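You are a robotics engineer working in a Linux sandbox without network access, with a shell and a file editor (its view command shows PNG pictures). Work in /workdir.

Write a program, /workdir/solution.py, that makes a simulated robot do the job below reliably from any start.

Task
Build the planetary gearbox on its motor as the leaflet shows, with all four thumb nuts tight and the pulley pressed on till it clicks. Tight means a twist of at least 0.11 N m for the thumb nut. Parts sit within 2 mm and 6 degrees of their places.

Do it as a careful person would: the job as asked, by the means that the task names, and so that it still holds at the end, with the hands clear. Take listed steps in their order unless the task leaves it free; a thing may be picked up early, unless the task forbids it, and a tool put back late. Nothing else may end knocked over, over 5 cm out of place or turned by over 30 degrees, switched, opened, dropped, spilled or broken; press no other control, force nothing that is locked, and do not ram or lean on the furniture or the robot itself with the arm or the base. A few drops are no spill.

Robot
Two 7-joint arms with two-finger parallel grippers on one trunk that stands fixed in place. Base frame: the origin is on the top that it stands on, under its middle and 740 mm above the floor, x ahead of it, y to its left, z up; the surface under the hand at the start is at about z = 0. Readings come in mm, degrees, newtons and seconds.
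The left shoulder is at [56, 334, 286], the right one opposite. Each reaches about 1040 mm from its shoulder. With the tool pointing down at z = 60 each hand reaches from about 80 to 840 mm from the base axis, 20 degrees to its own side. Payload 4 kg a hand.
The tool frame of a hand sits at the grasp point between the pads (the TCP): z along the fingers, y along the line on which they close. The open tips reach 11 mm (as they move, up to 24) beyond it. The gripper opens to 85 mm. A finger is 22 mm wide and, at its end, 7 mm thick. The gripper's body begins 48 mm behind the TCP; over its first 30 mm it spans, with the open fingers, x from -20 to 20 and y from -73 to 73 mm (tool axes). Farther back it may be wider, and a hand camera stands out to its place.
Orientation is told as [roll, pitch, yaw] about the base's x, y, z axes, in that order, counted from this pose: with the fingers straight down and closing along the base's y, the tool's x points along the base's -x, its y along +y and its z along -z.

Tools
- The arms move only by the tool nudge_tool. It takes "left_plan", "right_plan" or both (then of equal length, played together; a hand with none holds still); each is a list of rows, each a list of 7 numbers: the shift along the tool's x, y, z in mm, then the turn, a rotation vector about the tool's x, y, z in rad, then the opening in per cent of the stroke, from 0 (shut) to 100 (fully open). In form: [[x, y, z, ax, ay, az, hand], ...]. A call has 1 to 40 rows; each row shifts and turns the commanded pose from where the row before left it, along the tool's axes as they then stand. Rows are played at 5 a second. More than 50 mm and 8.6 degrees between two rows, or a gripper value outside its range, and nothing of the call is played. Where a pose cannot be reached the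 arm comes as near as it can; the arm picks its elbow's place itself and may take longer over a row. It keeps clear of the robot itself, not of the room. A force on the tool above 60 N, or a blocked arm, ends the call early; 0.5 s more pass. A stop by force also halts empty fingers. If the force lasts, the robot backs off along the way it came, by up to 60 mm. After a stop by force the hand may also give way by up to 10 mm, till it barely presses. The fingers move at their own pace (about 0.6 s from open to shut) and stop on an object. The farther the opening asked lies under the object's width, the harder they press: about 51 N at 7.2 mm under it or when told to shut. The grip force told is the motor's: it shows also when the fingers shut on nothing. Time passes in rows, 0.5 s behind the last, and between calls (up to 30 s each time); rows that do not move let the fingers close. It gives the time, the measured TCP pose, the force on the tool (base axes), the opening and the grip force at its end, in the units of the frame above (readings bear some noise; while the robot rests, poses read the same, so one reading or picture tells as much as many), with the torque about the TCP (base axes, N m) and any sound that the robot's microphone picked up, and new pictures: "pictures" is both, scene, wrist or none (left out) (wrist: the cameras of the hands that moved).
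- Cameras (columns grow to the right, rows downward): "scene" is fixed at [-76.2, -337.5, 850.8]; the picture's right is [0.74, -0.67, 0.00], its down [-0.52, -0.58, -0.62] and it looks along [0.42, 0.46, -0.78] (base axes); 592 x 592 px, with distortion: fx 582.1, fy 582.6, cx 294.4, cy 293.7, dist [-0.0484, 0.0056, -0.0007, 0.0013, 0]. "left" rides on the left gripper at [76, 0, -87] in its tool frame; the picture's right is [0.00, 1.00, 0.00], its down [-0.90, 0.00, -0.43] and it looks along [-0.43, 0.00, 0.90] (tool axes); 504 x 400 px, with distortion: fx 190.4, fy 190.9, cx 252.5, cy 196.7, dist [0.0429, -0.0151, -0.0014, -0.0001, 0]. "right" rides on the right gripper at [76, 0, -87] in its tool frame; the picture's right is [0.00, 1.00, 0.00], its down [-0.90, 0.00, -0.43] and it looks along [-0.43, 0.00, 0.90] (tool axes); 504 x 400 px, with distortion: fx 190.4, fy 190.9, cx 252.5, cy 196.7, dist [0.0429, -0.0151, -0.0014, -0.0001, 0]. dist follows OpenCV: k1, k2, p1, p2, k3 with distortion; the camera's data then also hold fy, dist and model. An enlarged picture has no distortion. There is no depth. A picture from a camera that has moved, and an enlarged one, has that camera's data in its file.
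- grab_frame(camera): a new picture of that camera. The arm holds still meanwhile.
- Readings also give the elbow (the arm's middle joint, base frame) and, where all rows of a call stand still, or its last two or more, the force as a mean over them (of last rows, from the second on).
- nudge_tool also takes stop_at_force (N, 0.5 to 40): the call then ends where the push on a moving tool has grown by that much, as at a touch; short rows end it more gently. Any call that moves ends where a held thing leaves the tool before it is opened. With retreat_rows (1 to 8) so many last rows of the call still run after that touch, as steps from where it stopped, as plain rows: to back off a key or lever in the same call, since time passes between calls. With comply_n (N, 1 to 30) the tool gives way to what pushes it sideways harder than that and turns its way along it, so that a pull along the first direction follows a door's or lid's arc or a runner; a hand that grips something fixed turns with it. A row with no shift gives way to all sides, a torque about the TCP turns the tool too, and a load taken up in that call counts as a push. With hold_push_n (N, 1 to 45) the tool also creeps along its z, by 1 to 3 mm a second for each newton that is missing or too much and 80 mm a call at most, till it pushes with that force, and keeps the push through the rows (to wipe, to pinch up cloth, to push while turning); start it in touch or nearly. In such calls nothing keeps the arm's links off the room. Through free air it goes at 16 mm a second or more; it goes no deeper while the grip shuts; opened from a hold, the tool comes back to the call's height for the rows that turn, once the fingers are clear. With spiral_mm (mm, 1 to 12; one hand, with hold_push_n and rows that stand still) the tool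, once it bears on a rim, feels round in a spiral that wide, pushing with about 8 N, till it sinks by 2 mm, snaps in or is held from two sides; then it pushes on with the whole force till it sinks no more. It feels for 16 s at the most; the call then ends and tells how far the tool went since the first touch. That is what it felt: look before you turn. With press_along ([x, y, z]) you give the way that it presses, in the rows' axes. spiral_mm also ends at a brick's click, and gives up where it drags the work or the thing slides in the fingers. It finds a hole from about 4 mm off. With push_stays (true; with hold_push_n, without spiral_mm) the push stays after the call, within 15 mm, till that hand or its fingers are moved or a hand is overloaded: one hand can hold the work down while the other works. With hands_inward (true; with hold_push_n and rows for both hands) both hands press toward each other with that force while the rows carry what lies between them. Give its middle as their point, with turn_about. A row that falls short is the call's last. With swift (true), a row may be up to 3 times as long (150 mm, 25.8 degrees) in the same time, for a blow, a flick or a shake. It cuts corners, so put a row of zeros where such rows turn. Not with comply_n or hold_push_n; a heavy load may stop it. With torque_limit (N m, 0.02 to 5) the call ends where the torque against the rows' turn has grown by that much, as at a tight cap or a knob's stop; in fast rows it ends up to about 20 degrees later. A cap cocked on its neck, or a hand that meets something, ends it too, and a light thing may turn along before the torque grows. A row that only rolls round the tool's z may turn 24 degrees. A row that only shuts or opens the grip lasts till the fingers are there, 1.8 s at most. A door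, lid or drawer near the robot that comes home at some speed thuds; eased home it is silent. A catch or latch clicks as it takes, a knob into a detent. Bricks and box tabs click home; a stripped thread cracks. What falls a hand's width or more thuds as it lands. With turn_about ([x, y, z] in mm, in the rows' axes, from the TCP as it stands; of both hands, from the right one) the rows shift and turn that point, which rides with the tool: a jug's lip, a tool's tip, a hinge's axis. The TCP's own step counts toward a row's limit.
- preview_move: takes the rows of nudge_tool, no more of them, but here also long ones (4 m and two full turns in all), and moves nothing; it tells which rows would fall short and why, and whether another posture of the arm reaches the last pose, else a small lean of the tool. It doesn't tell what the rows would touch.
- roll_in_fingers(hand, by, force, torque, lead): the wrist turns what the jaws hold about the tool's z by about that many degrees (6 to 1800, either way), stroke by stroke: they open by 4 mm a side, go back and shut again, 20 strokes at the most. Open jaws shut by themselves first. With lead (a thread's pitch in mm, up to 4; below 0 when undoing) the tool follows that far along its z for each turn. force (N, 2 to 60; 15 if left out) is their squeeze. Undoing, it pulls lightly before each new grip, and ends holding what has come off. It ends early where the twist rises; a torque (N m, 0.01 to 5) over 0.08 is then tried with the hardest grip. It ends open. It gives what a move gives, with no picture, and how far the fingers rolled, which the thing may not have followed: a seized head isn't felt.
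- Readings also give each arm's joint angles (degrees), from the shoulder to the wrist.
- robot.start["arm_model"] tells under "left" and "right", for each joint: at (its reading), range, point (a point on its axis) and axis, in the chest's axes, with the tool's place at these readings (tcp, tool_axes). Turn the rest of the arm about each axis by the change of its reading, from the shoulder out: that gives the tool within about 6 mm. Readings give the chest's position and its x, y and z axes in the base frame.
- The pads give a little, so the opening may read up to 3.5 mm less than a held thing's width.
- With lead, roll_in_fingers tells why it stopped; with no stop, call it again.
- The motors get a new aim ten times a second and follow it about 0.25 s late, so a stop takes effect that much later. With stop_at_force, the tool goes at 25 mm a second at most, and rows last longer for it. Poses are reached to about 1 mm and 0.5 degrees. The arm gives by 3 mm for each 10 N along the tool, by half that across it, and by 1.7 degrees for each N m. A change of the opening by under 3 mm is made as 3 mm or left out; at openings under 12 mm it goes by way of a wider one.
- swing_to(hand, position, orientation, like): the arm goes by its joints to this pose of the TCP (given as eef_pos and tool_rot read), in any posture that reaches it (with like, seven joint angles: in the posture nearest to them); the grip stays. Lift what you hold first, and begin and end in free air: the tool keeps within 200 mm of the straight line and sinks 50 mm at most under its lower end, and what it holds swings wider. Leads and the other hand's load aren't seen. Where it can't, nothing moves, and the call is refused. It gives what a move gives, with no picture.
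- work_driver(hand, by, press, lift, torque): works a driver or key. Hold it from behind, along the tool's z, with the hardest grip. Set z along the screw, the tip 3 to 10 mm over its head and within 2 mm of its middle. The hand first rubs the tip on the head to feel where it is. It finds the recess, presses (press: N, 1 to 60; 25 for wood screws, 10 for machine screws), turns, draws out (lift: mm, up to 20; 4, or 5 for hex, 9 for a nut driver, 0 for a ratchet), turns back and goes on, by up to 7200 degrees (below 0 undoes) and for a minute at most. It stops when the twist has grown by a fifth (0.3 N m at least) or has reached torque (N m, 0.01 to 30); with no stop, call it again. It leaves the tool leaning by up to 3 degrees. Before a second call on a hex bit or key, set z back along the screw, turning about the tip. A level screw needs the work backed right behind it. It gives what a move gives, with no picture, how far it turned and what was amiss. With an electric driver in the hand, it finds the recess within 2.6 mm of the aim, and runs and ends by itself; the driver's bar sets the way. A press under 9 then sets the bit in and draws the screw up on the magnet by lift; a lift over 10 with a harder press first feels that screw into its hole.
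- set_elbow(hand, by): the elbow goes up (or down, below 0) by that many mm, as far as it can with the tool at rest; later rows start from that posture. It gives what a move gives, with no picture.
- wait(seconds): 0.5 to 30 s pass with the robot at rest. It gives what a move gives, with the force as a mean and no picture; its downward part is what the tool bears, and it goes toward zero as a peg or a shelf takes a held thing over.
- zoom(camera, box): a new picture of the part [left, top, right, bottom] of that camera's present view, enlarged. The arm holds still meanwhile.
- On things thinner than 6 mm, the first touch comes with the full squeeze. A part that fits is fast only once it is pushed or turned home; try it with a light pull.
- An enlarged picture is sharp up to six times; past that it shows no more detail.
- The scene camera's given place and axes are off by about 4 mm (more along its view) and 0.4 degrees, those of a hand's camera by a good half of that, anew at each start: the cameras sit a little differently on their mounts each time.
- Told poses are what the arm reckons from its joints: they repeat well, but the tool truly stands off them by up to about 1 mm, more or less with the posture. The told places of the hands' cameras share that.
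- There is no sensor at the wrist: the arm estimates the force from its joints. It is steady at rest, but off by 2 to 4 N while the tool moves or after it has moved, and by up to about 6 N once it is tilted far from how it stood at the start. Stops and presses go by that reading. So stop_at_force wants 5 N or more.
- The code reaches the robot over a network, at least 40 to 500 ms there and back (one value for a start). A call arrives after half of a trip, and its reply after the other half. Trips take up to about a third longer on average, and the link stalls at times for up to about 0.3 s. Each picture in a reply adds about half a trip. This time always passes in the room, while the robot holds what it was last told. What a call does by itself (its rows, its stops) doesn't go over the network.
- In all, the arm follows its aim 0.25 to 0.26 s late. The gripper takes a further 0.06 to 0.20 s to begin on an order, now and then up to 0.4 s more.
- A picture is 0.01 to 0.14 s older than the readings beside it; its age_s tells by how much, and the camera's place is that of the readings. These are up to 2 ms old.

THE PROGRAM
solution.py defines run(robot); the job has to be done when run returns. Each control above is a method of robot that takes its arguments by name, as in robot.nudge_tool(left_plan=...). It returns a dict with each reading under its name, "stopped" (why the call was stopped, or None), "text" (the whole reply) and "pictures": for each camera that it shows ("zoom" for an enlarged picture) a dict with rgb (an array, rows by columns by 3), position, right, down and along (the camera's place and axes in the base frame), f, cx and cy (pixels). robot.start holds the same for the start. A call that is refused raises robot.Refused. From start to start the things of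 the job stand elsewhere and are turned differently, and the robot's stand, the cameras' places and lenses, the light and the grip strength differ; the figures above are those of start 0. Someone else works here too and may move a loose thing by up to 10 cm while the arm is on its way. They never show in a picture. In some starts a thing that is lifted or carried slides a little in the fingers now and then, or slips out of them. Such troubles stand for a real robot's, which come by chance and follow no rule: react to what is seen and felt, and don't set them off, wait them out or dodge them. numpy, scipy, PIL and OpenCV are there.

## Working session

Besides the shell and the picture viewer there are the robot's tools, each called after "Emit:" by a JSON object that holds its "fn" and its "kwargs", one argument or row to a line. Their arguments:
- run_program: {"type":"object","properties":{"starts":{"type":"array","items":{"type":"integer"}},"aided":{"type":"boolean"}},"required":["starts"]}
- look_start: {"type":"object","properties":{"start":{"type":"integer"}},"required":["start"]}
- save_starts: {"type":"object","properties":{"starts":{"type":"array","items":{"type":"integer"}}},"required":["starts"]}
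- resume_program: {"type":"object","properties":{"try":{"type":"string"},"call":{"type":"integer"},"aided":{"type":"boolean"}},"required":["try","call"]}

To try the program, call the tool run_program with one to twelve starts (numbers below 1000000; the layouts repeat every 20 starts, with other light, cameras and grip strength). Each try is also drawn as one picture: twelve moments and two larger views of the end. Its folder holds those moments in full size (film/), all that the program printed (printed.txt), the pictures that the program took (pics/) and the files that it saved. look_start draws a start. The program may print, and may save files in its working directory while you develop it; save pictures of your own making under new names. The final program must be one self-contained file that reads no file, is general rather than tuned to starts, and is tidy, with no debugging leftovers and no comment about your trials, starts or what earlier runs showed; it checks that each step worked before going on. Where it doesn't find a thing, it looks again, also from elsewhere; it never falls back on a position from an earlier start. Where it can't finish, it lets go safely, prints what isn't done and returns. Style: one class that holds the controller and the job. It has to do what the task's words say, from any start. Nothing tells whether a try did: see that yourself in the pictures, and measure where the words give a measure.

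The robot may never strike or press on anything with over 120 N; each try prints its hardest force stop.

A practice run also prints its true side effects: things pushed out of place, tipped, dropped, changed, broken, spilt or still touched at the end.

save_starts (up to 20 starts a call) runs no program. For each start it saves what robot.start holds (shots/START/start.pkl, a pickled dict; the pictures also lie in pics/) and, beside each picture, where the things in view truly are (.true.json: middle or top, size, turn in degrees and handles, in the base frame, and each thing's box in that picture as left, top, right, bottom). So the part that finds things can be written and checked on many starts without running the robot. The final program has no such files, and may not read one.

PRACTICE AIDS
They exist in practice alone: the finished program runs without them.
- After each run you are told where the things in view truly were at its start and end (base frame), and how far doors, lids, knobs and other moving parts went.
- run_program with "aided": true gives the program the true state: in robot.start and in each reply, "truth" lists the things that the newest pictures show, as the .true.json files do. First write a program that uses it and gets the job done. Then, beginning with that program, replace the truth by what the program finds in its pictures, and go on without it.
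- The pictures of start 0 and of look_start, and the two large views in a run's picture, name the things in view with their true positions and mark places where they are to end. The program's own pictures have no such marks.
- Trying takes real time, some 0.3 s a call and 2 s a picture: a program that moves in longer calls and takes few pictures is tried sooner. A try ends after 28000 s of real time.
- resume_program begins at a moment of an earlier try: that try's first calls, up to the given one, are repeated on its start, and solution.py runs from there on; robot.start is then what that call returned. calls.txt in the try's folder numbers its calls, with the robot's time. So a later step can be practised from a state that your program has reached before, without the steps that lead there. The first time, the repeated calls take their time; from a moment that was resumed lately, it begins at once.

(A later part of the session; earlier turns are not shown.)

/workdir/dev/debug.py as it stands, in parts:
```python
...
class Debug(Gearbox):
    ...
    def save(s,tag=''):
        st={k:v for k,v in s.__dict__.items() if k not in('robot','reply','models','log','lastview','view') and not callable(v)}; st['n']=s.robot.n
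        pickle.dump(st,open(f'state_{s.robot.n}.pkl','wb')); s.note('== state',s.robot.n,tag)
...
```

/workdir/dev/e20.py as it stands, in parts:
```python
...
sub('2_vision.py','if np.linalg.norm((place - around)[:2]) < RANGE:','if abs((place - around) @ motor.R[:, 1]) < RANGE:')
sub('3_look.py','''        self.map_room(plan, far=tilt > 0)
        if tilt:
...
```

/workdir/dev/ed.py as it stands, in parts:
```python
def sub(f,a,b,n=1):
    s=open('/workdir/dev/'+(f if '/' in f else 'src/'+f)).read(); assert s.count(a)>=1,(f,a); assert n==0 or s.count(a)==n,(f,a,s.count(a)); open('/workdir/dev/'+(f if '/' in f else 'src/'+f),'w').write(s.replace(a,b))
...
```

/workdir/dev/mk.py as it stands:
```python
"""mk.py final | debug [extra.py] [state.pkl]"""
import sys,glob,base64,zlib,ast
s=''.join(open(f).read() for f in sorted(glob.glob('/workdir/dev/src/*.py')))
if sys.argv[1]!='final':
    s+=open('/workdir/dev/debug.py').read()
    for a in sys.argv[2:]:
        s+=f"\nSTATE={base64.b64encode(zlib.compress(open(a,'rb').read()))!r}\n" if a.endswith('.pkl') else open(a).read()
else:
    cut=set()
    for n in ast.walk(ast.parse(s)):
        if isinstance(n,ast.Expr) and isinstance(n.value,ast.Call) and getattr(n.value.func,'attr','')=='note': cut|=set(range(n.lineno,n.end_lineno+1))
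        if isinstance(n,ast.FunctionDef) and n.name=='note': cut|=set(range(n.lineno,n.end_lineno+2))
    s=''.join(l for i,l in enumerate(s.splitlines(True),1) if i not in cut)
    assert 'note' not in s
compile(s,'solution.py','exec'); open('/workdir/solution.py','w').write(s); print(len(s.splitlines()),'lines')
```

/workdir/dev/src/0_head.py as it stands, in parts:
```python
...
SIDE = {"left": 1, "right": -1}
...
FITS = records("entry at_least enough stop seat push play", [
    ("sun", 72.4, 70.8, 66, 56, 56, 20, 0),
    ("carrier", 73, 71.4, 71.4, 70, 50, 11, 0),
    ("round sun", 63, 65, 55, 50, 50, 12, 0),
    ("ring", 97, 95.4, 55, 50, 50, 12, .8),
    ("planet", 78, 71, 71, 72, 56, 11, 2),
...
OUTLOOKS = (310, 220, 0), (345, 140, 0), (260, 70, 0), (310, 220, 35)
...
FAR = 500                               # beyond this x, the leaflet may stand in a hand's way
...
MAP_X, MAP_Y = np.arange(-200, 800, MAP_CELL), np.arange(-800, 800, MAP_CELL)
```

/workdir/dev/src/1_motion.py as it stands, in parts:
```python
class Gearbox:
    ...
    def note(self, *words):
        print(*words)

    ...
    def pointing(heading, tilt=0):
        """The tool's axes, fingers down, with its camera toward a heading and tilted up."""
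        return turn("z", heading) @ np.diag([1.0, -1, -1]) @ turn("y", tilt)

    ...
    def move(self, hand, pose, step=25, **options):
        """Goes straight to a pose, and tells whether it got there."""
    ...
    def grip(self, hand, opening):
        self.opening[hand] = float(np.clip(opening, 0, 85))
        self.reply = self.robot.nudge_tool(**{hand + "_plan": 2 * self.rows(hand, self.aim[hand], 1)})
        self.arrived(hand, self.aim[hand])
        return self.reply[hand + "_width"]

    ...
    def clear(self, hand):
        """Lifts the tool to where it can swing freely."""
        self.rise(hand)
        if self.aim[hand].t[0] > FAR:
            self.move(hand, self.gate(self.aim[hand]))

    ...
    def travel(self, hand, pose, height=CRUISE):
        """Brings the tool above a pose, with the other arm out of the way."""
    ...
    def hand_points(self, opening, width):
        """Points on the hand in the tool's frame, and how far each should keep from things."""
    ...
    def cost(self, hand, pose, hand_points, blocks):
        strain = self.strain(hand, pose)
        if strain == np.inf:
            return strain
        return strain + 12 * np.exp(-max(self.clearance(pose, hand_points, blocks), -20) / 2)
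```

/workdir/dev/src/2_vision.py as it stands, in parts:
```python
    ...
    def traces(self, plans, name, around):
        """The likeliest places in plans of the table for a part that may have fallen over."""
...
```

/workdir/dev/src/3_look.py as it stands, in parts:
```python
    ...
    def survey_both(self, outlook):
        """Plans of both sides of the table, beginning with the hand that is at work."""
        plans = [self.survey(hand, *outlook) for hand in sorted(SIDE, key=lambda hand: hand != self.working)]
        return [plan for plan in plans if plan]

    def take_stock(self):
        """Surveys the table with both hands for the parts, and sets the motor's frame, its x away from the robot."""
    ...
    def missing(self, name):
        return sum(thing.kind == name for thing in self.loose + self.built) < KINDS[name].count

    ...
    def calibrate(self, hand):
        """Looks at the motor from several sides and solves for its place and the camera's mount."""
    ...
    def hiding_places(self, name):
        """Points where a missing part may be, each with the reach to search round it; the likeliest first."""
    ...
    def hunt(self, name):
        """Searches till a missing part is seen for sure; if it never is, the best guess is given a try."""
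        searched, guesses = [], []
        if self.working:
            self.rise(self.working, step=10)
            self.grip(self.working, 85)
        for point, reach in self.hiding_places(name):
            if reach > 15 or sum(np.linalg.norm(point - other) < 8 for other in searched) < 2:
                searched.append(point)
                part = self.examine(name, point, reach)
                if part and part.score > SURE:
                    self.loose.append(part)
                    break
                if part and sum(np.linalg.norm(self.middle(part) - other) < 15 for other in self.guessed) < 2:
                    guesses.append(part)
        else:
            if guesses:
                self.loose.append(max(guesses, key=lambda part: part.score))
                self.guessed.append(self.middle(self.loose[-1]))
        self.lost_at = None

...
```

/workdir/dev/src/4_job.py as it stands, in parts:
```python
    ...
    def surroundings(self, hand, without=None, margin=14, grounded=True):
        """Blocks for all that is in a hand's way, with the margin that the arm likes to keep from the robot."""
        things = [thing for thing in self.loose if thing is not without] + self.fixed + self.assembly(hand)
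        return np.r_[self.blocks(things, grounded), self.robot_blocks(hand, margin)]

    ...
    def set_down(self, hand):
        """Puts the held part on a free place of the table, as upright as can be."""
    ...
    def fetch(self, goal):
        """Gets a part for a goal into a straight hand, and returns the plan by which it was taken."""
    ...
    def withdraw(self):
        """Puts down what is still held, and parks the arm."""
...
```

```bash
cd /workdir/dev; cat > e22.py <<'EOF'
from ed import *
sub('3_look.py','''        for point, reach in self.hiding_places(name):
''','''        for point, reach in self.hiding_places(name):
            if point[0] > FAR and not self.open_map[MAP_X > FAR + 120].any():      # the room there is not yet mapped
                self.survey_both(OUTLOOKS[-1])
''')
EOF
python e22.py; cat > x14.py <<'EOF'
def main(g):
    rng=np.random.default_rng(int(abs(g.reply['left_eef_pos'][0]*1000+g.reply['right_eef_pos'][1]*77)))
    g.take_stock()
    for hand in SIDE: g.calibrate(hand)
    near=g.open_map.copy(),g.room.copy()
    g.survey_both(OUTLOOKS[-1]); far=g.open_map.copy(),g.room.copy()
    old=g.hiding_places
    def places(name):
        for point in g.traces(g.survey_both(OUTLOOKS[-1]), name, g.motor.t): yield point,15
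        yield from old(name)
    g.hiding_places=places
    for name in ['nut']+list(rng.choice(['planet','sun','pulley','bearing','plate','carrier','cover','ring'],2,replace=False)):
        g.save(name); g.open_map,g.room=far[0].copy(),far[1]
        goal=Record(kind=name,R=np.eye(3),t=np.r_[{'nut':(24,24),'planet':(15.75,0)}.get(name,(0,0)),FITS[name].seat])
        def get():
            for _ in range(8):
                with suppress(InterruptedError): return g.fetch(goal)
                g.hunt(name)
        try:
            hand=get().hand; pts=g.hand_points(85,85); bl=g.surroundings(hand)
            for _ in range(3000):
                pose=Record(R=g.pointing(rng.uniform(-40,40),rng.uniform(0,40)),t=g.motor.t+g.motor.R@[rng.uniform(230,385),rng.uniform(-430,480),rng.uniform(60,110)])
                if g.cost(hand,pose,pts,bl)<3: break
            else: raise RuntimeError('no far pose')
            if not (g.travel(hand,pose) and g.move(hand,pose)): raise RuntimeError('no way')
            g.held=None; g.grip(hand,85); g.note('DROP',name,'far',pose.t); g.clear(hand)
            g.open_map,g.room=near[0].copy(),near[1]; g.lost_at=None; g.hunt(name)
            if g.missing(name): raise RuntimeError('not found')
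            g.loose[-1].merit=9
            hand=get().hand; g.note('GOT'); g.set_down(hand)
        except InterruptedError: g.hunt(name)
        except (RuntimeError,StopIteration) as e:
            g.note('RuntimeError:',e)
            if g.held: g.set_down(g.working)
    g.withdraw()
EOF
python mk.py debug x14.py; cat drops.sh
```

```text
1757 lines
#!/bin/bash
# per part: drop, what examine found against the truth, plans
for d in /workdir/runs/$1_start*; do echo "-- ${d##*/}"; grep -v '^      #' $d/log.txt | python3 -c "
import sys,re,numpy as np
num=lambda s:[float(x) for x in re.findall(r'-?\d+\.?\d*(?:e-?\d+)?',s)]
out='';L=sys.stdin.read().splitlines()
for i,l in enumerate(L):
    if l.startswith('== state'): out+='\n'+l.split()[3][:4]+'@'+l.split()[2]
    elif l.startswith('DROP'): out+=' D'+l.split()[2][0]
    elif l.startswith('LOST') and not L[i-1].startswith('DROP'): out+=' LOST'
    elif l.startswith('examine'):
        v=num(l); t=num(L[i+1]) if i+1<len(L) and L[i+1].startswith('      true') else None
        ok=v[8]>=.25 and v[9]>=.08
        e=np.linalg.norm(np.array(t[:3])-v[3:6]) if t else 99
        out+=' X(z%.0f t%.0f s%.2f%s)'%(v[5],v[6],v[8],'' if e<2.5 and abs(t[4]-v[6])<8 else ' WRONG e%.0f t%s'%(e,t and t[4])) if ok else ' x'+('!' if t and np.linalg.norm(np.array(t[:2])-v[:2])<20 else '')
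    elif l.startswith('plan'): out+=' '+('T' if 'False' in l else 'd')
    elif l.startswith('sweep'): out+=' SW'+('0' if 'None' in l else '')
    elif l.startswith('   press') and not L[i-1].startswith('   press'): out+=' P'
    elif l.startswith('   lower'): out+=' %.0f'%num(l)[3]
    elif l.startswith('   roll') and not L[i-1].startswith('   roll'): out+=' R'
    elif re.match(r'\w*Error',l): out+=' '+l
print(out.strip().replace('\n',' | '))"; done
```

Emit:
{"fn": "run_program", "kwargs": {
  "starts": [16,11,6,8,3,12],
  "aided": true
}}

```text
start 16: the program ran to its end; ended at 4798 s after 1927 calls; force stops 0; side effects: none; picture: runs/045_start16/film.png
truly, at the start (base frame, mm): sun gear middle [123.0, -132.0, 9.0], turned 74.0 degrees; planet carrier middle [407.0, 286.0, 14.0], turned 171.0 degrees; ring gear middle [221.0, 409.0, 9.0], turned 52.0 degrees; planet gear middle [209.0, -25.0, 9.0], turned 111.0 degrees; planet gear middle [108.0, 179.0, 9.0], turned -156.0 degrees; planet gear middle [432.0, 102.0, 9.0], turned 29.0 degrees; output plate middle [301.0, 227.0, 17.0], turned 137.0 degrees; gearbox cover middle [348.0, 16.0, 12.0], turned 77.0 degrees; output bearing middle [138.0, -18.0, 15.0], turned -135.0 degrees; thumb nut middle [288.0, -87.0, 7.0], turned 36.0 degrees; thumb nut middle [86.0, -198.0, 7.0], turned 68.0 degrees; thumb nut middle [195.0, 281.0, 7.0], turned -16.0 degrees; thumb nut middle [226.0, -144.0, 7.0], turned -74.0 degrees; belt pulley middle [15.0, -169.0, 9.0], turned 77.0 degrees; leaflet middle [437.0, -141.0, 133.0], turned -135.0 degrees
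truly, at the end (base frame, mm): sun gear middle [123.0, -132.0, 9.0], turned 74.0 degrees; planet carrier middle [475.0, 180.0, 14.0], turned -105.0 degrees; ring gear middle [221.0, 409.0, 9.0], turned 52.0 degrees; planet gear middle [209.0, -25.0, 9.0], turned 111.0 degrees; planet gear middle [108.0, 179.0, 9.0], turned -156.0 degrees; planet gear middle [432.0, 102.0, 9.0], turned 29.0 degrees; output plate middle [301.0, 227.0, 17.0], turned 137.0 degrees; gearbox cover middle [348.0, 16.0, 12.0], turned 77.0 degrees; output bearing middle [138.0, -18.0, 15.0], turned -135.0 degrees; thumb nut middle [288.0, -87.0, 7.0], turned 36.0 degrees; thumb nut middle [86.0, -198.0, 7.0], turned 68.0 degrees; thumb nut middle [195.0, 281.0, 7.0], turned -16.0 degrees; thumb nut middle [773.0, 183.0, 9.0], turned -104.0 degrees; belt pulley middle [873.0, 127.0, 13.0], turned 127.0 degrees

start 11: the program ran to its end; ended at 2225 s after 1022 calls; force stops 0; side effects: none; picture: runs/045_start11/film.png
truly, at the start (base frame, mm): sun gear middle [221.0, 146.0, 9.0], turned -36.0 degrees; planet carrier middle [181.0, 24.0, 14.0], turned -106.0 degrees; ring gear middle [337.0, 290.0, 9.0], turned -98.0 degrees; planet gear middle [161.0, 353.0, 9.0], turned -17.0 degrees; planet gear middle [109.0, 216.0, 9.0], turned 19.0 degrees; planet gear middle [299.0, 363.0, 9.0], turned -89.0 degrees; output plate middle [304.0, 169.0, 17.0], turned 135.0 degrees; gearbox cover middle [338.0, -62.0, 12.0], turned -32.0 degrees; output bearing middle [260.0, -65.0, 15.0], turned -90.0 degrees; thumb nut middle [140.0, 109.0, 7.0], turned -136.0 degrees; thumb nut middle [394.0, -203.0, 7.0], turned -31.0 degrees; thumb nut middle [398.0, 59.0,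 7.0], turned -53.0 degrees; thumb nut middle [378.0, 13.0, 7.0], turned -5.0 degrees; belt pulley middle [249.0, 294.0, 9.0], turned -110.0 degrees; leaflet middle [543.0, 87.0, 133.0], turned -87.0 degrees
truly, at the end (base frame, mm): sun gear middle [221.0, 146.0, 9.0], turned -36.0 degrees; planet carrier middle [498.0, -337.0, 14.0], turned -93.0 degrees; ring gear middle [573.0, -345.0, 9.0], turned -30.0 degrees; planet gear middle [161.0, 353.0, 9.0], turned -17.0 degrees; planet gear middle [109.0, 216.0, 9.0], turned 19.0 degrees; planet gear middle [299.0, 363.0, 9.0], turned -89.0 degrees; output plate middle [304.0, 169.0, 17.0], turned 135.0 degrees; gearbox cover middle [338.0, -62.0, 12.0], turned -32.0 degrees; output bearing middle [260.0, -65.0, 15.0], turned -90.0 degrees; thumb nut middle [140.0, 109.0, 7.0], turned -136.0 degrees; thumb nut middle [553.0, -245.0, 7.0], turned -58.0 degrees; thumb nut middle [386.0, 119.0, 7.0], turned -48.0 degrees; thumb nut middle [334.0, 54.0, 7.0], turned -5.0 degrees; belt pulley middle [249.0, 294.0, 9.0], turned -110.0 degrees

start 6: the program ran to its end; ended at 643 s after 262 calls; force stops 0; side effects: none; picture: runs/045_start6/film.png
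truly, at the start (base frame, mm): sun gear middle [360.0, -275.0, 9.0], turned -85.0 degrees; planet carrier middle [187.0, 44.0, 14.0], turned -100.0 degrees; ring gear middle [261.0, -108.0, 9.0], turned 91.0 degrees; planet gear middle [320.0, -61.0, 9.0], turned 80.0 degrees; planet gear middle [240.0, -205.0, 9.0], turned 152.0 degrees; planet gear middle [397.0, 108.0, 9.0], turned 41.0 degrees; output plate middle [209.0, 168.0, 17.0], turned -98.0 degrees; gearbox cover middle [238.0, -402.0, 12.0], turned -40.0 degrees; output bearing middle [310.0, -315.0, 15.0], turned -90.0 degrees; thumb nut middle [432.0, -255.0, 7.0], turned -140.0 degrees; thumb nut middle [373.0, -441.0, 7.0], turned -123.0 degrees; thumb nut middle [314.0, 0.0, 7.0], turned -171.0 degrees; thumb nut middle [159.0, -269.0, 7.0], turned 102.0 degrees; leaflet middle [610.0, -136.0, 133.0], turned -88.0 degrees; spacer middle [430.0, -760.0, 9.0], turned -90.0 degrees; pinion middle [240.0, -715.0, 4.0], turned -90.0 degrees
truly, at the end (base frame, mm): sun gear middle [360.0, -275.0, 9.0], turned -85.0 degrees; planet carrier middle [445.0, -240.0, 14.0], turned -60.0 degrees; ring gear middle [415.0, -29.0, 9.0], turned 135.0 degrees; planet gear middle [320.0, -61.0, 9.0], turned 80.0 degrees; planet gear middle [240.0, -205.0, 9.0], turned 152.0 degrees; planet gear middle [397.0, 108.0, 9.0], turned 41.0 degrees; output plate middle [209.0, 168.0, 17.0], turned -98.0 degrees; gearbox cover middle [238.0, -402.0, 12.0], turned -40.0 degrees; output bearing middle [310.0, -315.0, 15.0], turned -90.0 degrees; thumb nut middle [445.0, -330.0, 7.0], turned -26.0 degrees; thumb nut middle [373.0, -441.0, 7.0], turned -123.0 degrees; thumb nut middle [314.0, 0.0, 7.0], turned -171.0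 degrees; thumb nut middle [159.0, -269.0, 7.0], turned 102.0 degrees; belt pulley middle [124.0, -447.0, 9.0], turned -150.0 degrees

start 8: the program ran to its end; ended at 826 s after 386 calls; force stops 0; side effects: none; picture: runs/045_start8/film.png
truly, at the start (base frame, mm): sun gear middle [158.0, 228.0, 9.0], turned -53.0 degrees; planet carrier middle [452.0, 235.0, 14.0], turned -156.0 degrees; ring gear middle [204.0, 346.0, 9.0], turned -16.0 degrees; planet gear middle [442.0, 86.0, 9.0], turned 125.0 degrees; planet gear middle [461.0, 148.0, 9.0], turned 74.0 degrees; planet gear middle [438.0, 360.0, 9.0], turned -164.0 degrees; output plate middle [262.0, 215.0, 17.0], turned 152.0 degrees; gearbox cover middle [283.0, -256.0, 12.0], turned 66.0 degrees; output bearing middle [310.0, -15.0, 15.0], turned -90.0 degrees; thumb nut middle [317.0, 308.0, 7.0], turned 126.0 degrees; thumb nut middle [152.0, 82.0, 7.0], turned 17.0 degrees; thumb nut middle [401.0, 20.0, 7.0], turned -135.0 degrees; thumb nut middle [313.0, -75.0, 7.0], turned 171.0 degrees; belt pulley middle [133.0, -143.0, 9.0], turned -19.0 degrees; leaflet middle [608.0, 68.0, 133.0], turned -91.0 degrees
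truly, at the end (base frame, mm): sun gear middle [158.0, 228.0, 9.0], turned -53.0 degrees; planet carrier middle [452.0, 235.0, 14.0], turned -156.0 degrees; ring gear middle [204.0, 346.0, 9.0], turned -16.0 degrees; planet gear middle [439.0, 67.0, 9.0], turned 86.0 degrees; planet gear middle [446.0, 151.0, 9.0], turned 67.0 degrees; planet gear middle [438.0, 360.0, 9.0], turned -164.0 degrees; output plate middle [262.0, 215.0, 17.0], turned 152.0 degrees; gearbox cover middle [283.0, -256.0, 12.0], turned 66.0 degrees; output bearing middle [445.0, -61.0, 4.0], turned 159.0 degrees; thumb nut middle [317.0, 308.0, 7.0], turned 126.0 degrees; thumb nut middle [152.0, 82.0, 7.0], turned 17.0 degrees; thumb nut middle [401.0, 14.0, 7.0], turned -141.0 degrees; thumb nut middle [372.0, 252.0, 7.0], turned 155.0 degrees; belt pulley middle [133.0, -143.0, 9.0], turned -19.0 degrees

start 3: the program ran to its end; ended at 475 s after 250 calls; force stops 0; side effects: none; picture: runs/045_start3/film.png
truly, at the start (base frame, mm): sun gear middle [219.0, -225.0, 9.0], turned 57.0 degrees; planet carrier middle [191.0, -110.0, 14.0], turned -165.0 degrees; ring gear middle [276.0, 285.0, 9.0], turned 110.0 degrees; planet gear middle [396.0, 146.0, 9.0], turned -135.0 degrees; planet gear middle [321.0, 13.0, 9.0], turned 74.0 degrees; planet gear middle [408.0, -52.0, 9.0], turned -50.0 degrees; output plate middle [100.0, 137.0, 17.0], turned 68.0 degrees; gearbox cover middle [369.0, -291.0, 12.0], turned -51.0 degrees; output bearing middle [310.0, -215.0, 15.0], turned -90.0 degrees; thumb nut middle [387.0, -155.0, 7.0], turned 41.0 degrees; thumb nut middle [243.0, -413.0, 7.0], turned 25.0 degrees; thumb nut middle [318.0, -402.0, 7.0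], turned 93.0 degrees; thumb nut middle [452.0, -81.0, 7.0], turned 16.0 degrees; belt pulley middle [448.0, -248.0, 9.0], turned -84.0 degrees; leaflet middle [608.0, -136.0, 133.0], turned -89.0 degrees
truly, at the end (base frame, mm): sun gear middle [219.0, -225.0, 9.0], turned 57.0 degrees; planet carrier middle [194.0, -107.0, 14.0], turned -162.0 degrees; ring gear middle [276.0, 285.0, 9.0], turned 110.0 degrees; planet gear middle [396.0, 146.0, 9.0], turned -135.0 degrees; planet gear middle [321.0, 13.0, 9.0], turned 74.0 degrees; planet gear middle [408.0, -52.0, 9.0], turned -50.0 degrees; output plate middle [100.0, 137.0, 17.0], turned 68.0 degrees; gearbox cover middle [369.0, -291.0, 12.0], turned -51.0 degrees; output bearing middle [310.0, -215.0, 15.0], turned -90.0 degrees; thumb nut middle [476.0, 331.0, 7.0], turned 86.0 degrees; thumb nut middle [243.0, -413.0, 7.0], turned 25.0 degrees; thumb nut middle [318.0, -402.0, 7.0], turned 93.0 degrees; thumb nut middle [452.0, -81.0, 7.0], turned 16.0 degrees; belt pulley middle [416.0, -180.0, 9.0], turned -55.0 degrees

start 12: the program ran to its end; ended at 1793 s after 750 calls; force stops 0; side effects: none; picture: runs/045_start12/film.png
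truly, at the start (base frame, mm): sun gear middle [347.0, 281.0, 9.0], turned 123.0 degrees; planet carrier middle [174.0, 266.0, 14.0], turned 2.0 degrees; ring gear middle [375.0, 73.0, 9.0], turned -103.0 degrees; planet gear middle [235.0, 224.0, 9.0], turned 71.0 degrees; planet gear middle [363.0, 152.0, 9.0], turned 123.0 degrees; planet gear middle [248.0, 98.0, 9.0], turned -143.0 degrees; output plate middle [270.0, 159.0, 17.0], turned -4.0 degrees; gearbox cover middle [71.0, -175.0, 12.0], turned 92.0 degrees; output bearing middle [260.0, -165.0, 15.0], turned -90.0 degrees; thumb nut middle [228.0, -259.0, 7.0], turned 84.0 degrees; thumb nut middle [366.0, -99.0, 7.0], turned 23.0 degrees; thumb nut middle [198.0, -84.0, 7.0], turned -33.0 degrees; thumb nut middle [319.0, -198.0, 7.0], turned 148.0 degrees; belt pulley middle [188.0, -1.0, 9.0], turned -67.0 degrees; leaflet middle [545.0, 33.0, 133.0], turned -91.0 degrees
truly, at the end (base frame, mm): sun gear middle [347.0, 281.0, 9.0], turned 123.0 degrees; planet carrier middle [475.0, -330.0, 14.0], turned -59.0 degrees; ring gear middle [375.0, 73.0, 9.0], turned -103.0 degrees; planet gear middle [235.0, 224.0, 9.0], turned 71.0 degrees; planet gear middle [363.0, 152.0, 9.0], turned 123.0 degrees; planet gear middle [248.0, 98.0, 9.0], turned -143.0 degrees; output plate middle [270.0, 159.0, 17.0], turned -4.0 degrees; gearbox cover middle [71.0, -175.0, 12.0], turned 92.0 degrees; output bearing middle [367.0, -126.0, 4.0], turned 106.0 degrees; thumb nut middle [228.0, -259.0, 7.0], turned 84.0 degrees; thumb nut middle [475.0, 329.0, 7.0], turned -41.0 degrees; thumb nut middle [198.0, -84.0, 7.0], turned -33.0 degrees; thumb nut middle [319.0, -198.0, 7.0], turned 148.0 degrees
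```

```bash
cd /workdir/dev; cp final_037.py ../solution.py; for d in ../runs/045_start*; do echo -n "${d##*start}: "; grep -v '^      #' $d/log.txt | awk '/^DROP/{printf "\n   DROP %s %s %s %s:",$2,$4,$5,$6} /^LOST/{printf " LOST"} /^examine/{s=$0; sub(/.*found \[/,"",s); gsub(/\]/,"",s); split(s,a," "); printf " X(%.0f,%.0f t%.0f %.2f)",a[1],a[2],a[4],a[6]} /^plan/{printf " p"} /^sweep/{printf " R"} /^GOT/{printf " GOT"} /Error/{printf " %s",$0} END{print ""}'; done
```

```text
11:  p
   DROP nut [ 567.14 -364.1: X(517,-93 t76 0.28) X(465,-76 t109 0.30) X(457,277 t107 0.32) X(454,164 t108 0.23) X(457,276 t108 0.31) X(466,-103 t105 0.32) X(298,91 t111 0.47) X(261,110 t106 0.37) X(232,75 t106 0.32) X(274,12 t107 0.35) X(257,94 t93 0.24) X(465,-108 t58 0.23) X(452,279 t107 0.29) X(471,-114 t65 0.25) X(259,-66 t166 0.43) X(518,-93 t76 0.31) X(463,-35 t109 0.36) X(464,-56 t108 0.31) p R X(511,-91 t75 0.25) X(461,-61 t75 0.30) X(447,208 t79 0.31) X(463,5 t112 0.31) X(454,283 t73 0.32) X(468,-103 t105 0.31) X(297,92 t110 0.47) X(257,108 t107 0.52) X(236,70 t119 0.35) X(265,12 t104 0.32) X(301,56 t28 0.18) X(464,-102 t91 0.23) X(454,284 t74 0.31) X(460,-108 t94 0.24) X(258,-67 t164 0.41) X(627,-394 t43 0.61) p LOST X(469,-221 t179 0.53) p LOST X(467,-221 t180 0.52) p LOST X(552,-244 t0 0.78) p X(334,54 t0 0.72) p GOT p
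   DROP ring [ 556.54 -349.25: X(572,-337 t1 0.64) p GOT LOST X(572,-344 t1 0.57) p
   DROP carrier [ 509.4 -306.11: X(540,-284 t0 0.67) p GOT LOST X(497,-336 t0 0.65)
12:  p
   DROP nut [563.68 333.67 80.51]: X(573,325 t0 0.80) p GOT p p
   DROP carrier [ 545.3 -318.15: X(622,-364 t0 0.67) p GOT p
   DROP pulley [ 616.59 -285.19: X(467,-24 t60 0.27) X(471,-11 t118 0.32) X(471,-13 t120 0.30) X(290,-9 t18 0.26) X(265,-10 t119 0.31) X(239,-41 t62 0.34) X(267,-88 t75 0.31) X(269,-41 t3 0.21) X(-56,-23 t106 0.07) X(260,-165 t178 0.36) X(472,-11 t118 0.31) X(472,-11 t119 0.28) X(475,-76 t119 0.17) p R X(471,-10 t119 0.31) X(369,-123 t14 0.26) X(479,-170 t89 0.21) X(368,-123 t178 0.24) X(367,-124 t0 0.25) X(370,-125 t179 0.23) X(304,-32 t106 0.23) X(270,-7 t120 0.30) X(240,-40 t73 0.25) X(275,-71 t107 0.34) X(295,-33 t87 0.26) X(-56,-24 t107 0.08) X(471,-142 t18 0.19) X(469,-10 t107 0.34) X(469,-9 t106 0.35) p RuntimeError: the pulley cannot be taken
16:  p
   DROP nut [761.72 188.13 70.09]: X(566,41 t65 0.30) X(777,114 t121 0.05) X(270,-181 t89 0.26) X(515,54 t62 0.23) X(270,65 t90 0.33) X(269,92 t78 0.25) X(215,87 t90 0.28) X(214,39 t91 0.27) X(235,63 t164 0.28) X(516,65 t92 0.23) X(20,-303 t90 0.18) X(232,-232 t75 0.32) X(641,92 t75 0.05) X(791,122 t75 0.05) X(269,-182 t86 0.27) p RuntimeError: the nut cannot be taken p
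   DROP carrier [662.72 163.43 99.78]: X(719,185 t63 0.31) X(700,177 t118 0.40) p X(481,186 t0 0.68) p GOT p
   DROP pulley [716.51 182.04 64.27]: X(292,-170 t89 0.20) X(261,-208 t73 0.22) X(286,-210 t12 0.27) X(250,35 t120 0.22) X(270,91 t91 0.29) X(215,89 t101 0.30) X(209,43 t119 0.31) X(235,62 t3 0.19) X(0,19 t88 0.23) X(-4,-19 t120 0.23) X(-49,49 t29 0.07) X(-52,-46 t30 0.10) X(292,-170 t89 0.20) X(246,-229 t75 0.22) X(285,-210 t14 0.24) X(348,-123 t61 0.28) p R X(293,-169 t89 0.21) X(261,-208 t72 0.24) X(286,-209 t150 0.22) X(292,-170 t89 0.21) X(357,-118 t118 0.27) X(250,34 t118 0.22) X(271,90 t91 0.30) X(213,87 t102 0.29) X(211,37 t105 0.31) X(235,61 t4 0.19) X(13,-21 t61 0.25) X(-2,15 t119 0.25) X(-52,-46 t30 0.10) X(-48,50 t29 0.08) X(248,-236 t90 0.21) X(274,-212 t61 0.25) X(363,-109 t75 0.28) p R X(292,-170 t89 0.19) X(247,-230 t76 0.21) X(285,-210 t16 0.24) X(353,-119 t106 0.27) X(3,-328 t107 0.11) X(250,35 t119 0.23) X(261,92 t179 0.26) X(213,87 t102 0.29) X(209,42 t119 0.30) X(234,63 t14 0.20) X(5,15 t88 0.27) X(-4,-20 t119 0.24) X(-52,45 t30 0.08) X(-50,-39 t119 0.16) X(296,-173 t73 0.21) X(262,-207 t72 0.24) X(287,-210 t31 0.23) X(350,-116 t91 0.29) p R X(299,-178 t75 0.23) X(248,-236 t90 0.20) X(273,-212 t149 0.21) X(257,40 t122 0.20) X(256,85 t119 0.27) X(215,87 t121 0.38) X(194,59 t75 0.28) X(253,91 t76 0.20) X(16,-4 t120 0.22) X(4,-20 t119 0.23) X(-55,42 t29 0.08) X(6,15 t60 0.23) X(-57,-40 t44 0.08) X(293,-169 t89 0.21) X(247,-230 t75 0.21) X(285,-210 t17 0.24) X(352,-120 t60 0.33) p R X(300,-180 t74 0.21) X(250,-238 t90 0.21) X(352,-121 t59 0.31) X(295,-208 t29 0.24) X(273,63 t106 0.20) X(266,92 t100 0.27) X(214,87 t105 0.29) X(213,41 t119 0.30) X(253,34 t79 0.19) X(-9,11 t76 0.23) X(-10,-17 t91 0.25) X(-50,-38 t119 0.14) X(299,-178 t59 0.20) X(261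,-208 t72 0.23) X(286,-209 t151 0.21) X(353,-121 t60 0.32) p RuntimeError: the pulley cannot be taken
3:  p
   DROP nut [582.68 358.89 61.91]: X(592,352 t1 0.42) p GOT p X(447,-340 t1 0.53) p RuntimeError: no way p LOST X(194,-106 t0 0.62)
6:  p
   DROP nut [ 557.38 -427.11: X(571,-418 t0 0.78) p GOT p
   DROP ring [ 596.2 -531.35: X(623,-531 t1 0.56) p GOT p
   DROP carrier [ 610.79 -436.06: X(621,-430 t0 0.69) p GOT
8:  p
   DROP nut [640.7 513.39 86.26]: X(639,513 t90 0.58) p X(372,252 t0 0.74) p GOT p
   DROP bearing [561.33 425.64 80.1: X(528,30 t95 0.29) X(584,424 t1 0.71) p GOT p
   DROP planet [647.11 444.95 74.42]: X(641,449 t118 0.57) p X(440,67 t1 0.56) p GOT
```

```bash
cd /workdir/dev; ls; diff <(cat src_037/*.py) <(cat src/*.py) | head -300
```

```text
base.py
cal13l.npy
cal13r.npy
debug.py
dims.py
drops.sh
e1.py
e10.py
e11.py
e12.py
e13.py
e14.py
e15.py
e16.py
e17.py
e18.py
e19.py
e2.py
e20.py
e21.py
e22.py
e3.py
e4.py
e5.py
e6.py
e7.py
e8.py
e9.py
ed.py
final_037.py
fit0.py
geo.py
lib.py
m.png
mk.py
mont.py
p.out
src
src_020
src_031
src_035
src_036
src_037
sum.sh
t1.py
t10.py
t11.py
t12.py
t13.py
t14.py
t15.py
t16.py
t17.py
t18.py
t19.py
t2.py
t20.py
t21.py
t21b.py
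t22.py
t23.py
t24.py
t25.py
t26.py
t27.py
t3.py
t4.py
t5.py
t6.py
t7.py
t8.py
t9.py
x1.py
x10.py
x11.py
x12.py
x13.py
x14.py
x2.py
x3.py
x4.py
x5.py
x6.py
x7.py
x8.py
x9.py
182a183,185
> # From where a hand surveys its half of the table: x, y and the tool's tilt.
> OUTLOOKS = (310, 220, 0), (345, 140, 0), (260, 70, 0), (310, 220, 35)
> 
185c188
< OUTLOOKS = (310, 220), (345, 140), (260, 70)        # from where a hand surveys its half of the table
---
> FAR = 500                               # beyond this x, the leaflet may stand in a hand's way
189c192,193
< RANGE = 450                             # how far off a missing part is looked for
---
> DEPTH, GAP = 405, 21                    # how far the table top runs on behind the motor, and the wall behind that
> RANGE = 450                             # how far to either side a missing part is looked for
352c356,362
<     def park(self, hand):
---
>     @staticmethod
>     def gate(pose):
>         """From where a far pose is reached in a straight line, past the leaflet."""
>         return Record(R=pose.R, t=np.array([FAR - 50, pose.t[1], 300]))
> 
>     def clear(self, hand):
>         """Lifts the tool to where it can swing freely."""
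353a364,368
>         if self.aim[hand].t[0] > FAR:
>             self.move(hand, self.gate(self.aim[hand]))
> 
>     def park(self, hand):
>         self.clear(hand)
370c385,387
<         self.rise(hand)
---
>         if above.t[0] > FAR:
>             return self.travel(hand, self.gate(above)) and self.move(hand, above, stop_at_force=20)
>         self.clear(hand)
428a446,449
>     def behind(self, points):
>         """How far points lie behind the motor."""
>         return (points - self.motor.t) @ self.motor.R[:, 0]
> 
433c454,455
<         return self.room[tuple(np.clip(cells, 0, np.array(self.room.shape) - 1).T)]
---
>         return np.minimum(self.room[tuple(np.clip(cells, 0, np.array(self.room.shape) - 1).T)],
>                           DEPTH + GAP - self.behind(points))
656c678
<             sunk = max(0, -lowest) if level else -lowest
---
>             sunk = -lowest if level == 0 or level > 0 > lowest else 0
779c801
<                 if np.linalg.norm((place - around)[:2]) < RANGE:
---
>                 if abs((place - around) @ motor.R[:, 1]) < RANGE:
825,827c847,849
<     def survey(self, hand, x, y):
<         """A plan of one side of the table from high up, or None; also maps where nothing tall stands."""
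<         if not self.travel(hand, Record(R=self.pointing(0), t=np.array([x, y * SIDE[hand], 380.0]))):
---
>     def survey(self, hand, x, y, tilt):
>         """A plan of one side of the table from high up, or None."""
>         if not self.travel(hand, Record(R=self.pointing(0, tilt), t=np.array([x, y * SIDE[hand], 380.0]))):
831,833c853,864
<         plan = self.from_above(views, self.aim[hand].t[:2] - [350, 450], self.aim[hand].t[:2] + [280, 450], 1)
<         pixels = self.project(plan, np.stack(np.meshgrid(MAP_X, MAP_Y, 0, indexing="ij"), -1)[:, :, 0])
<         self.open_map |= cv2.remap(plan.open.astype(np.uint8), pixels.astype(np.float32), None, cv2.INTER_NEAREST) > 0
---
>         middle = self.aim[hand].t[:2] + [7 * tilt, 0]
>         plan = self.from_above(views, middle - [350, 450], middle + [280, 450], 1)
>         self.map_room(plan)
>         if tilt:                                                 # a part may have lodged in the gap at the wall
>             plan.open = cv2.dilate(plan.open.astype(np.uint8), disc(GAP + 10)) > 0
>         return plan
> 
>     def map_room(self, plan):
>         """Adds a plan to the map of where nothing tall stands."""
>         cells = np.stack(np.meshgrid(MAP_X, MAP_Y, 0, indexing="ij"), -1)[:, :, 0]
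>         pixels = self.project(plan, cells).astype(np.float32)
>         self.open_map |= cv2.remap(plan.open.astype(np.uint8), pixels, None, cv2.INTER_NEAREST) > 0
835a867,869
>         free[MAP_X > FAR - 50] = np.logical_and.accumulate(free[MAP_X > FAR - 50])
>         if self.motor:
>             free |= self.behind(cells) > DEPTH - MAP_CELL
837d870
<         return plan
839c872
<     def survey_both(self, x, y):
---
>     def survey_both(self, outlook):
841c874
<         plans = [self.survey(hand, x, y) for hand in sorted(SIDE, key=lambda hand: hand != self.working)]
---
>         plans = [self.survey(hand, *outlook) for hand in sorted(SIDE, key=lambda hand: hand != self.working)]
851,852c884,885
<         for x, y in OUTLOOKS:
<             for plan in self.survey_both(x, y):
---
>         for outlook in OUTLOOKS[:-1]:
>             for plan in self.survey_both(outlook):
956a990,991
>         if self.behind(point) > DEPTH:
>             levels = 0, -8
984,985c1019,1020
<         for x, y in OUTLOOKS:
<             for point in self.traces(self.survey_both(x, y), name, around):
---
>         for outlook in OUTLOOKS:
>             for point in self.traces(self.survey_both(outlook), name, around):
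987c1022
<             if (x, y) == OUTLOOKS[0]:
---
>             if outlook == OUTLOOKS[0]:
998a1034,1035
>             if point[0] > FAR and not self.open_map[MAP_X > FAR + 120].any():      # the room there is not yet mapped
>                 self.survey_both(OUTLOOKS[-1])
```

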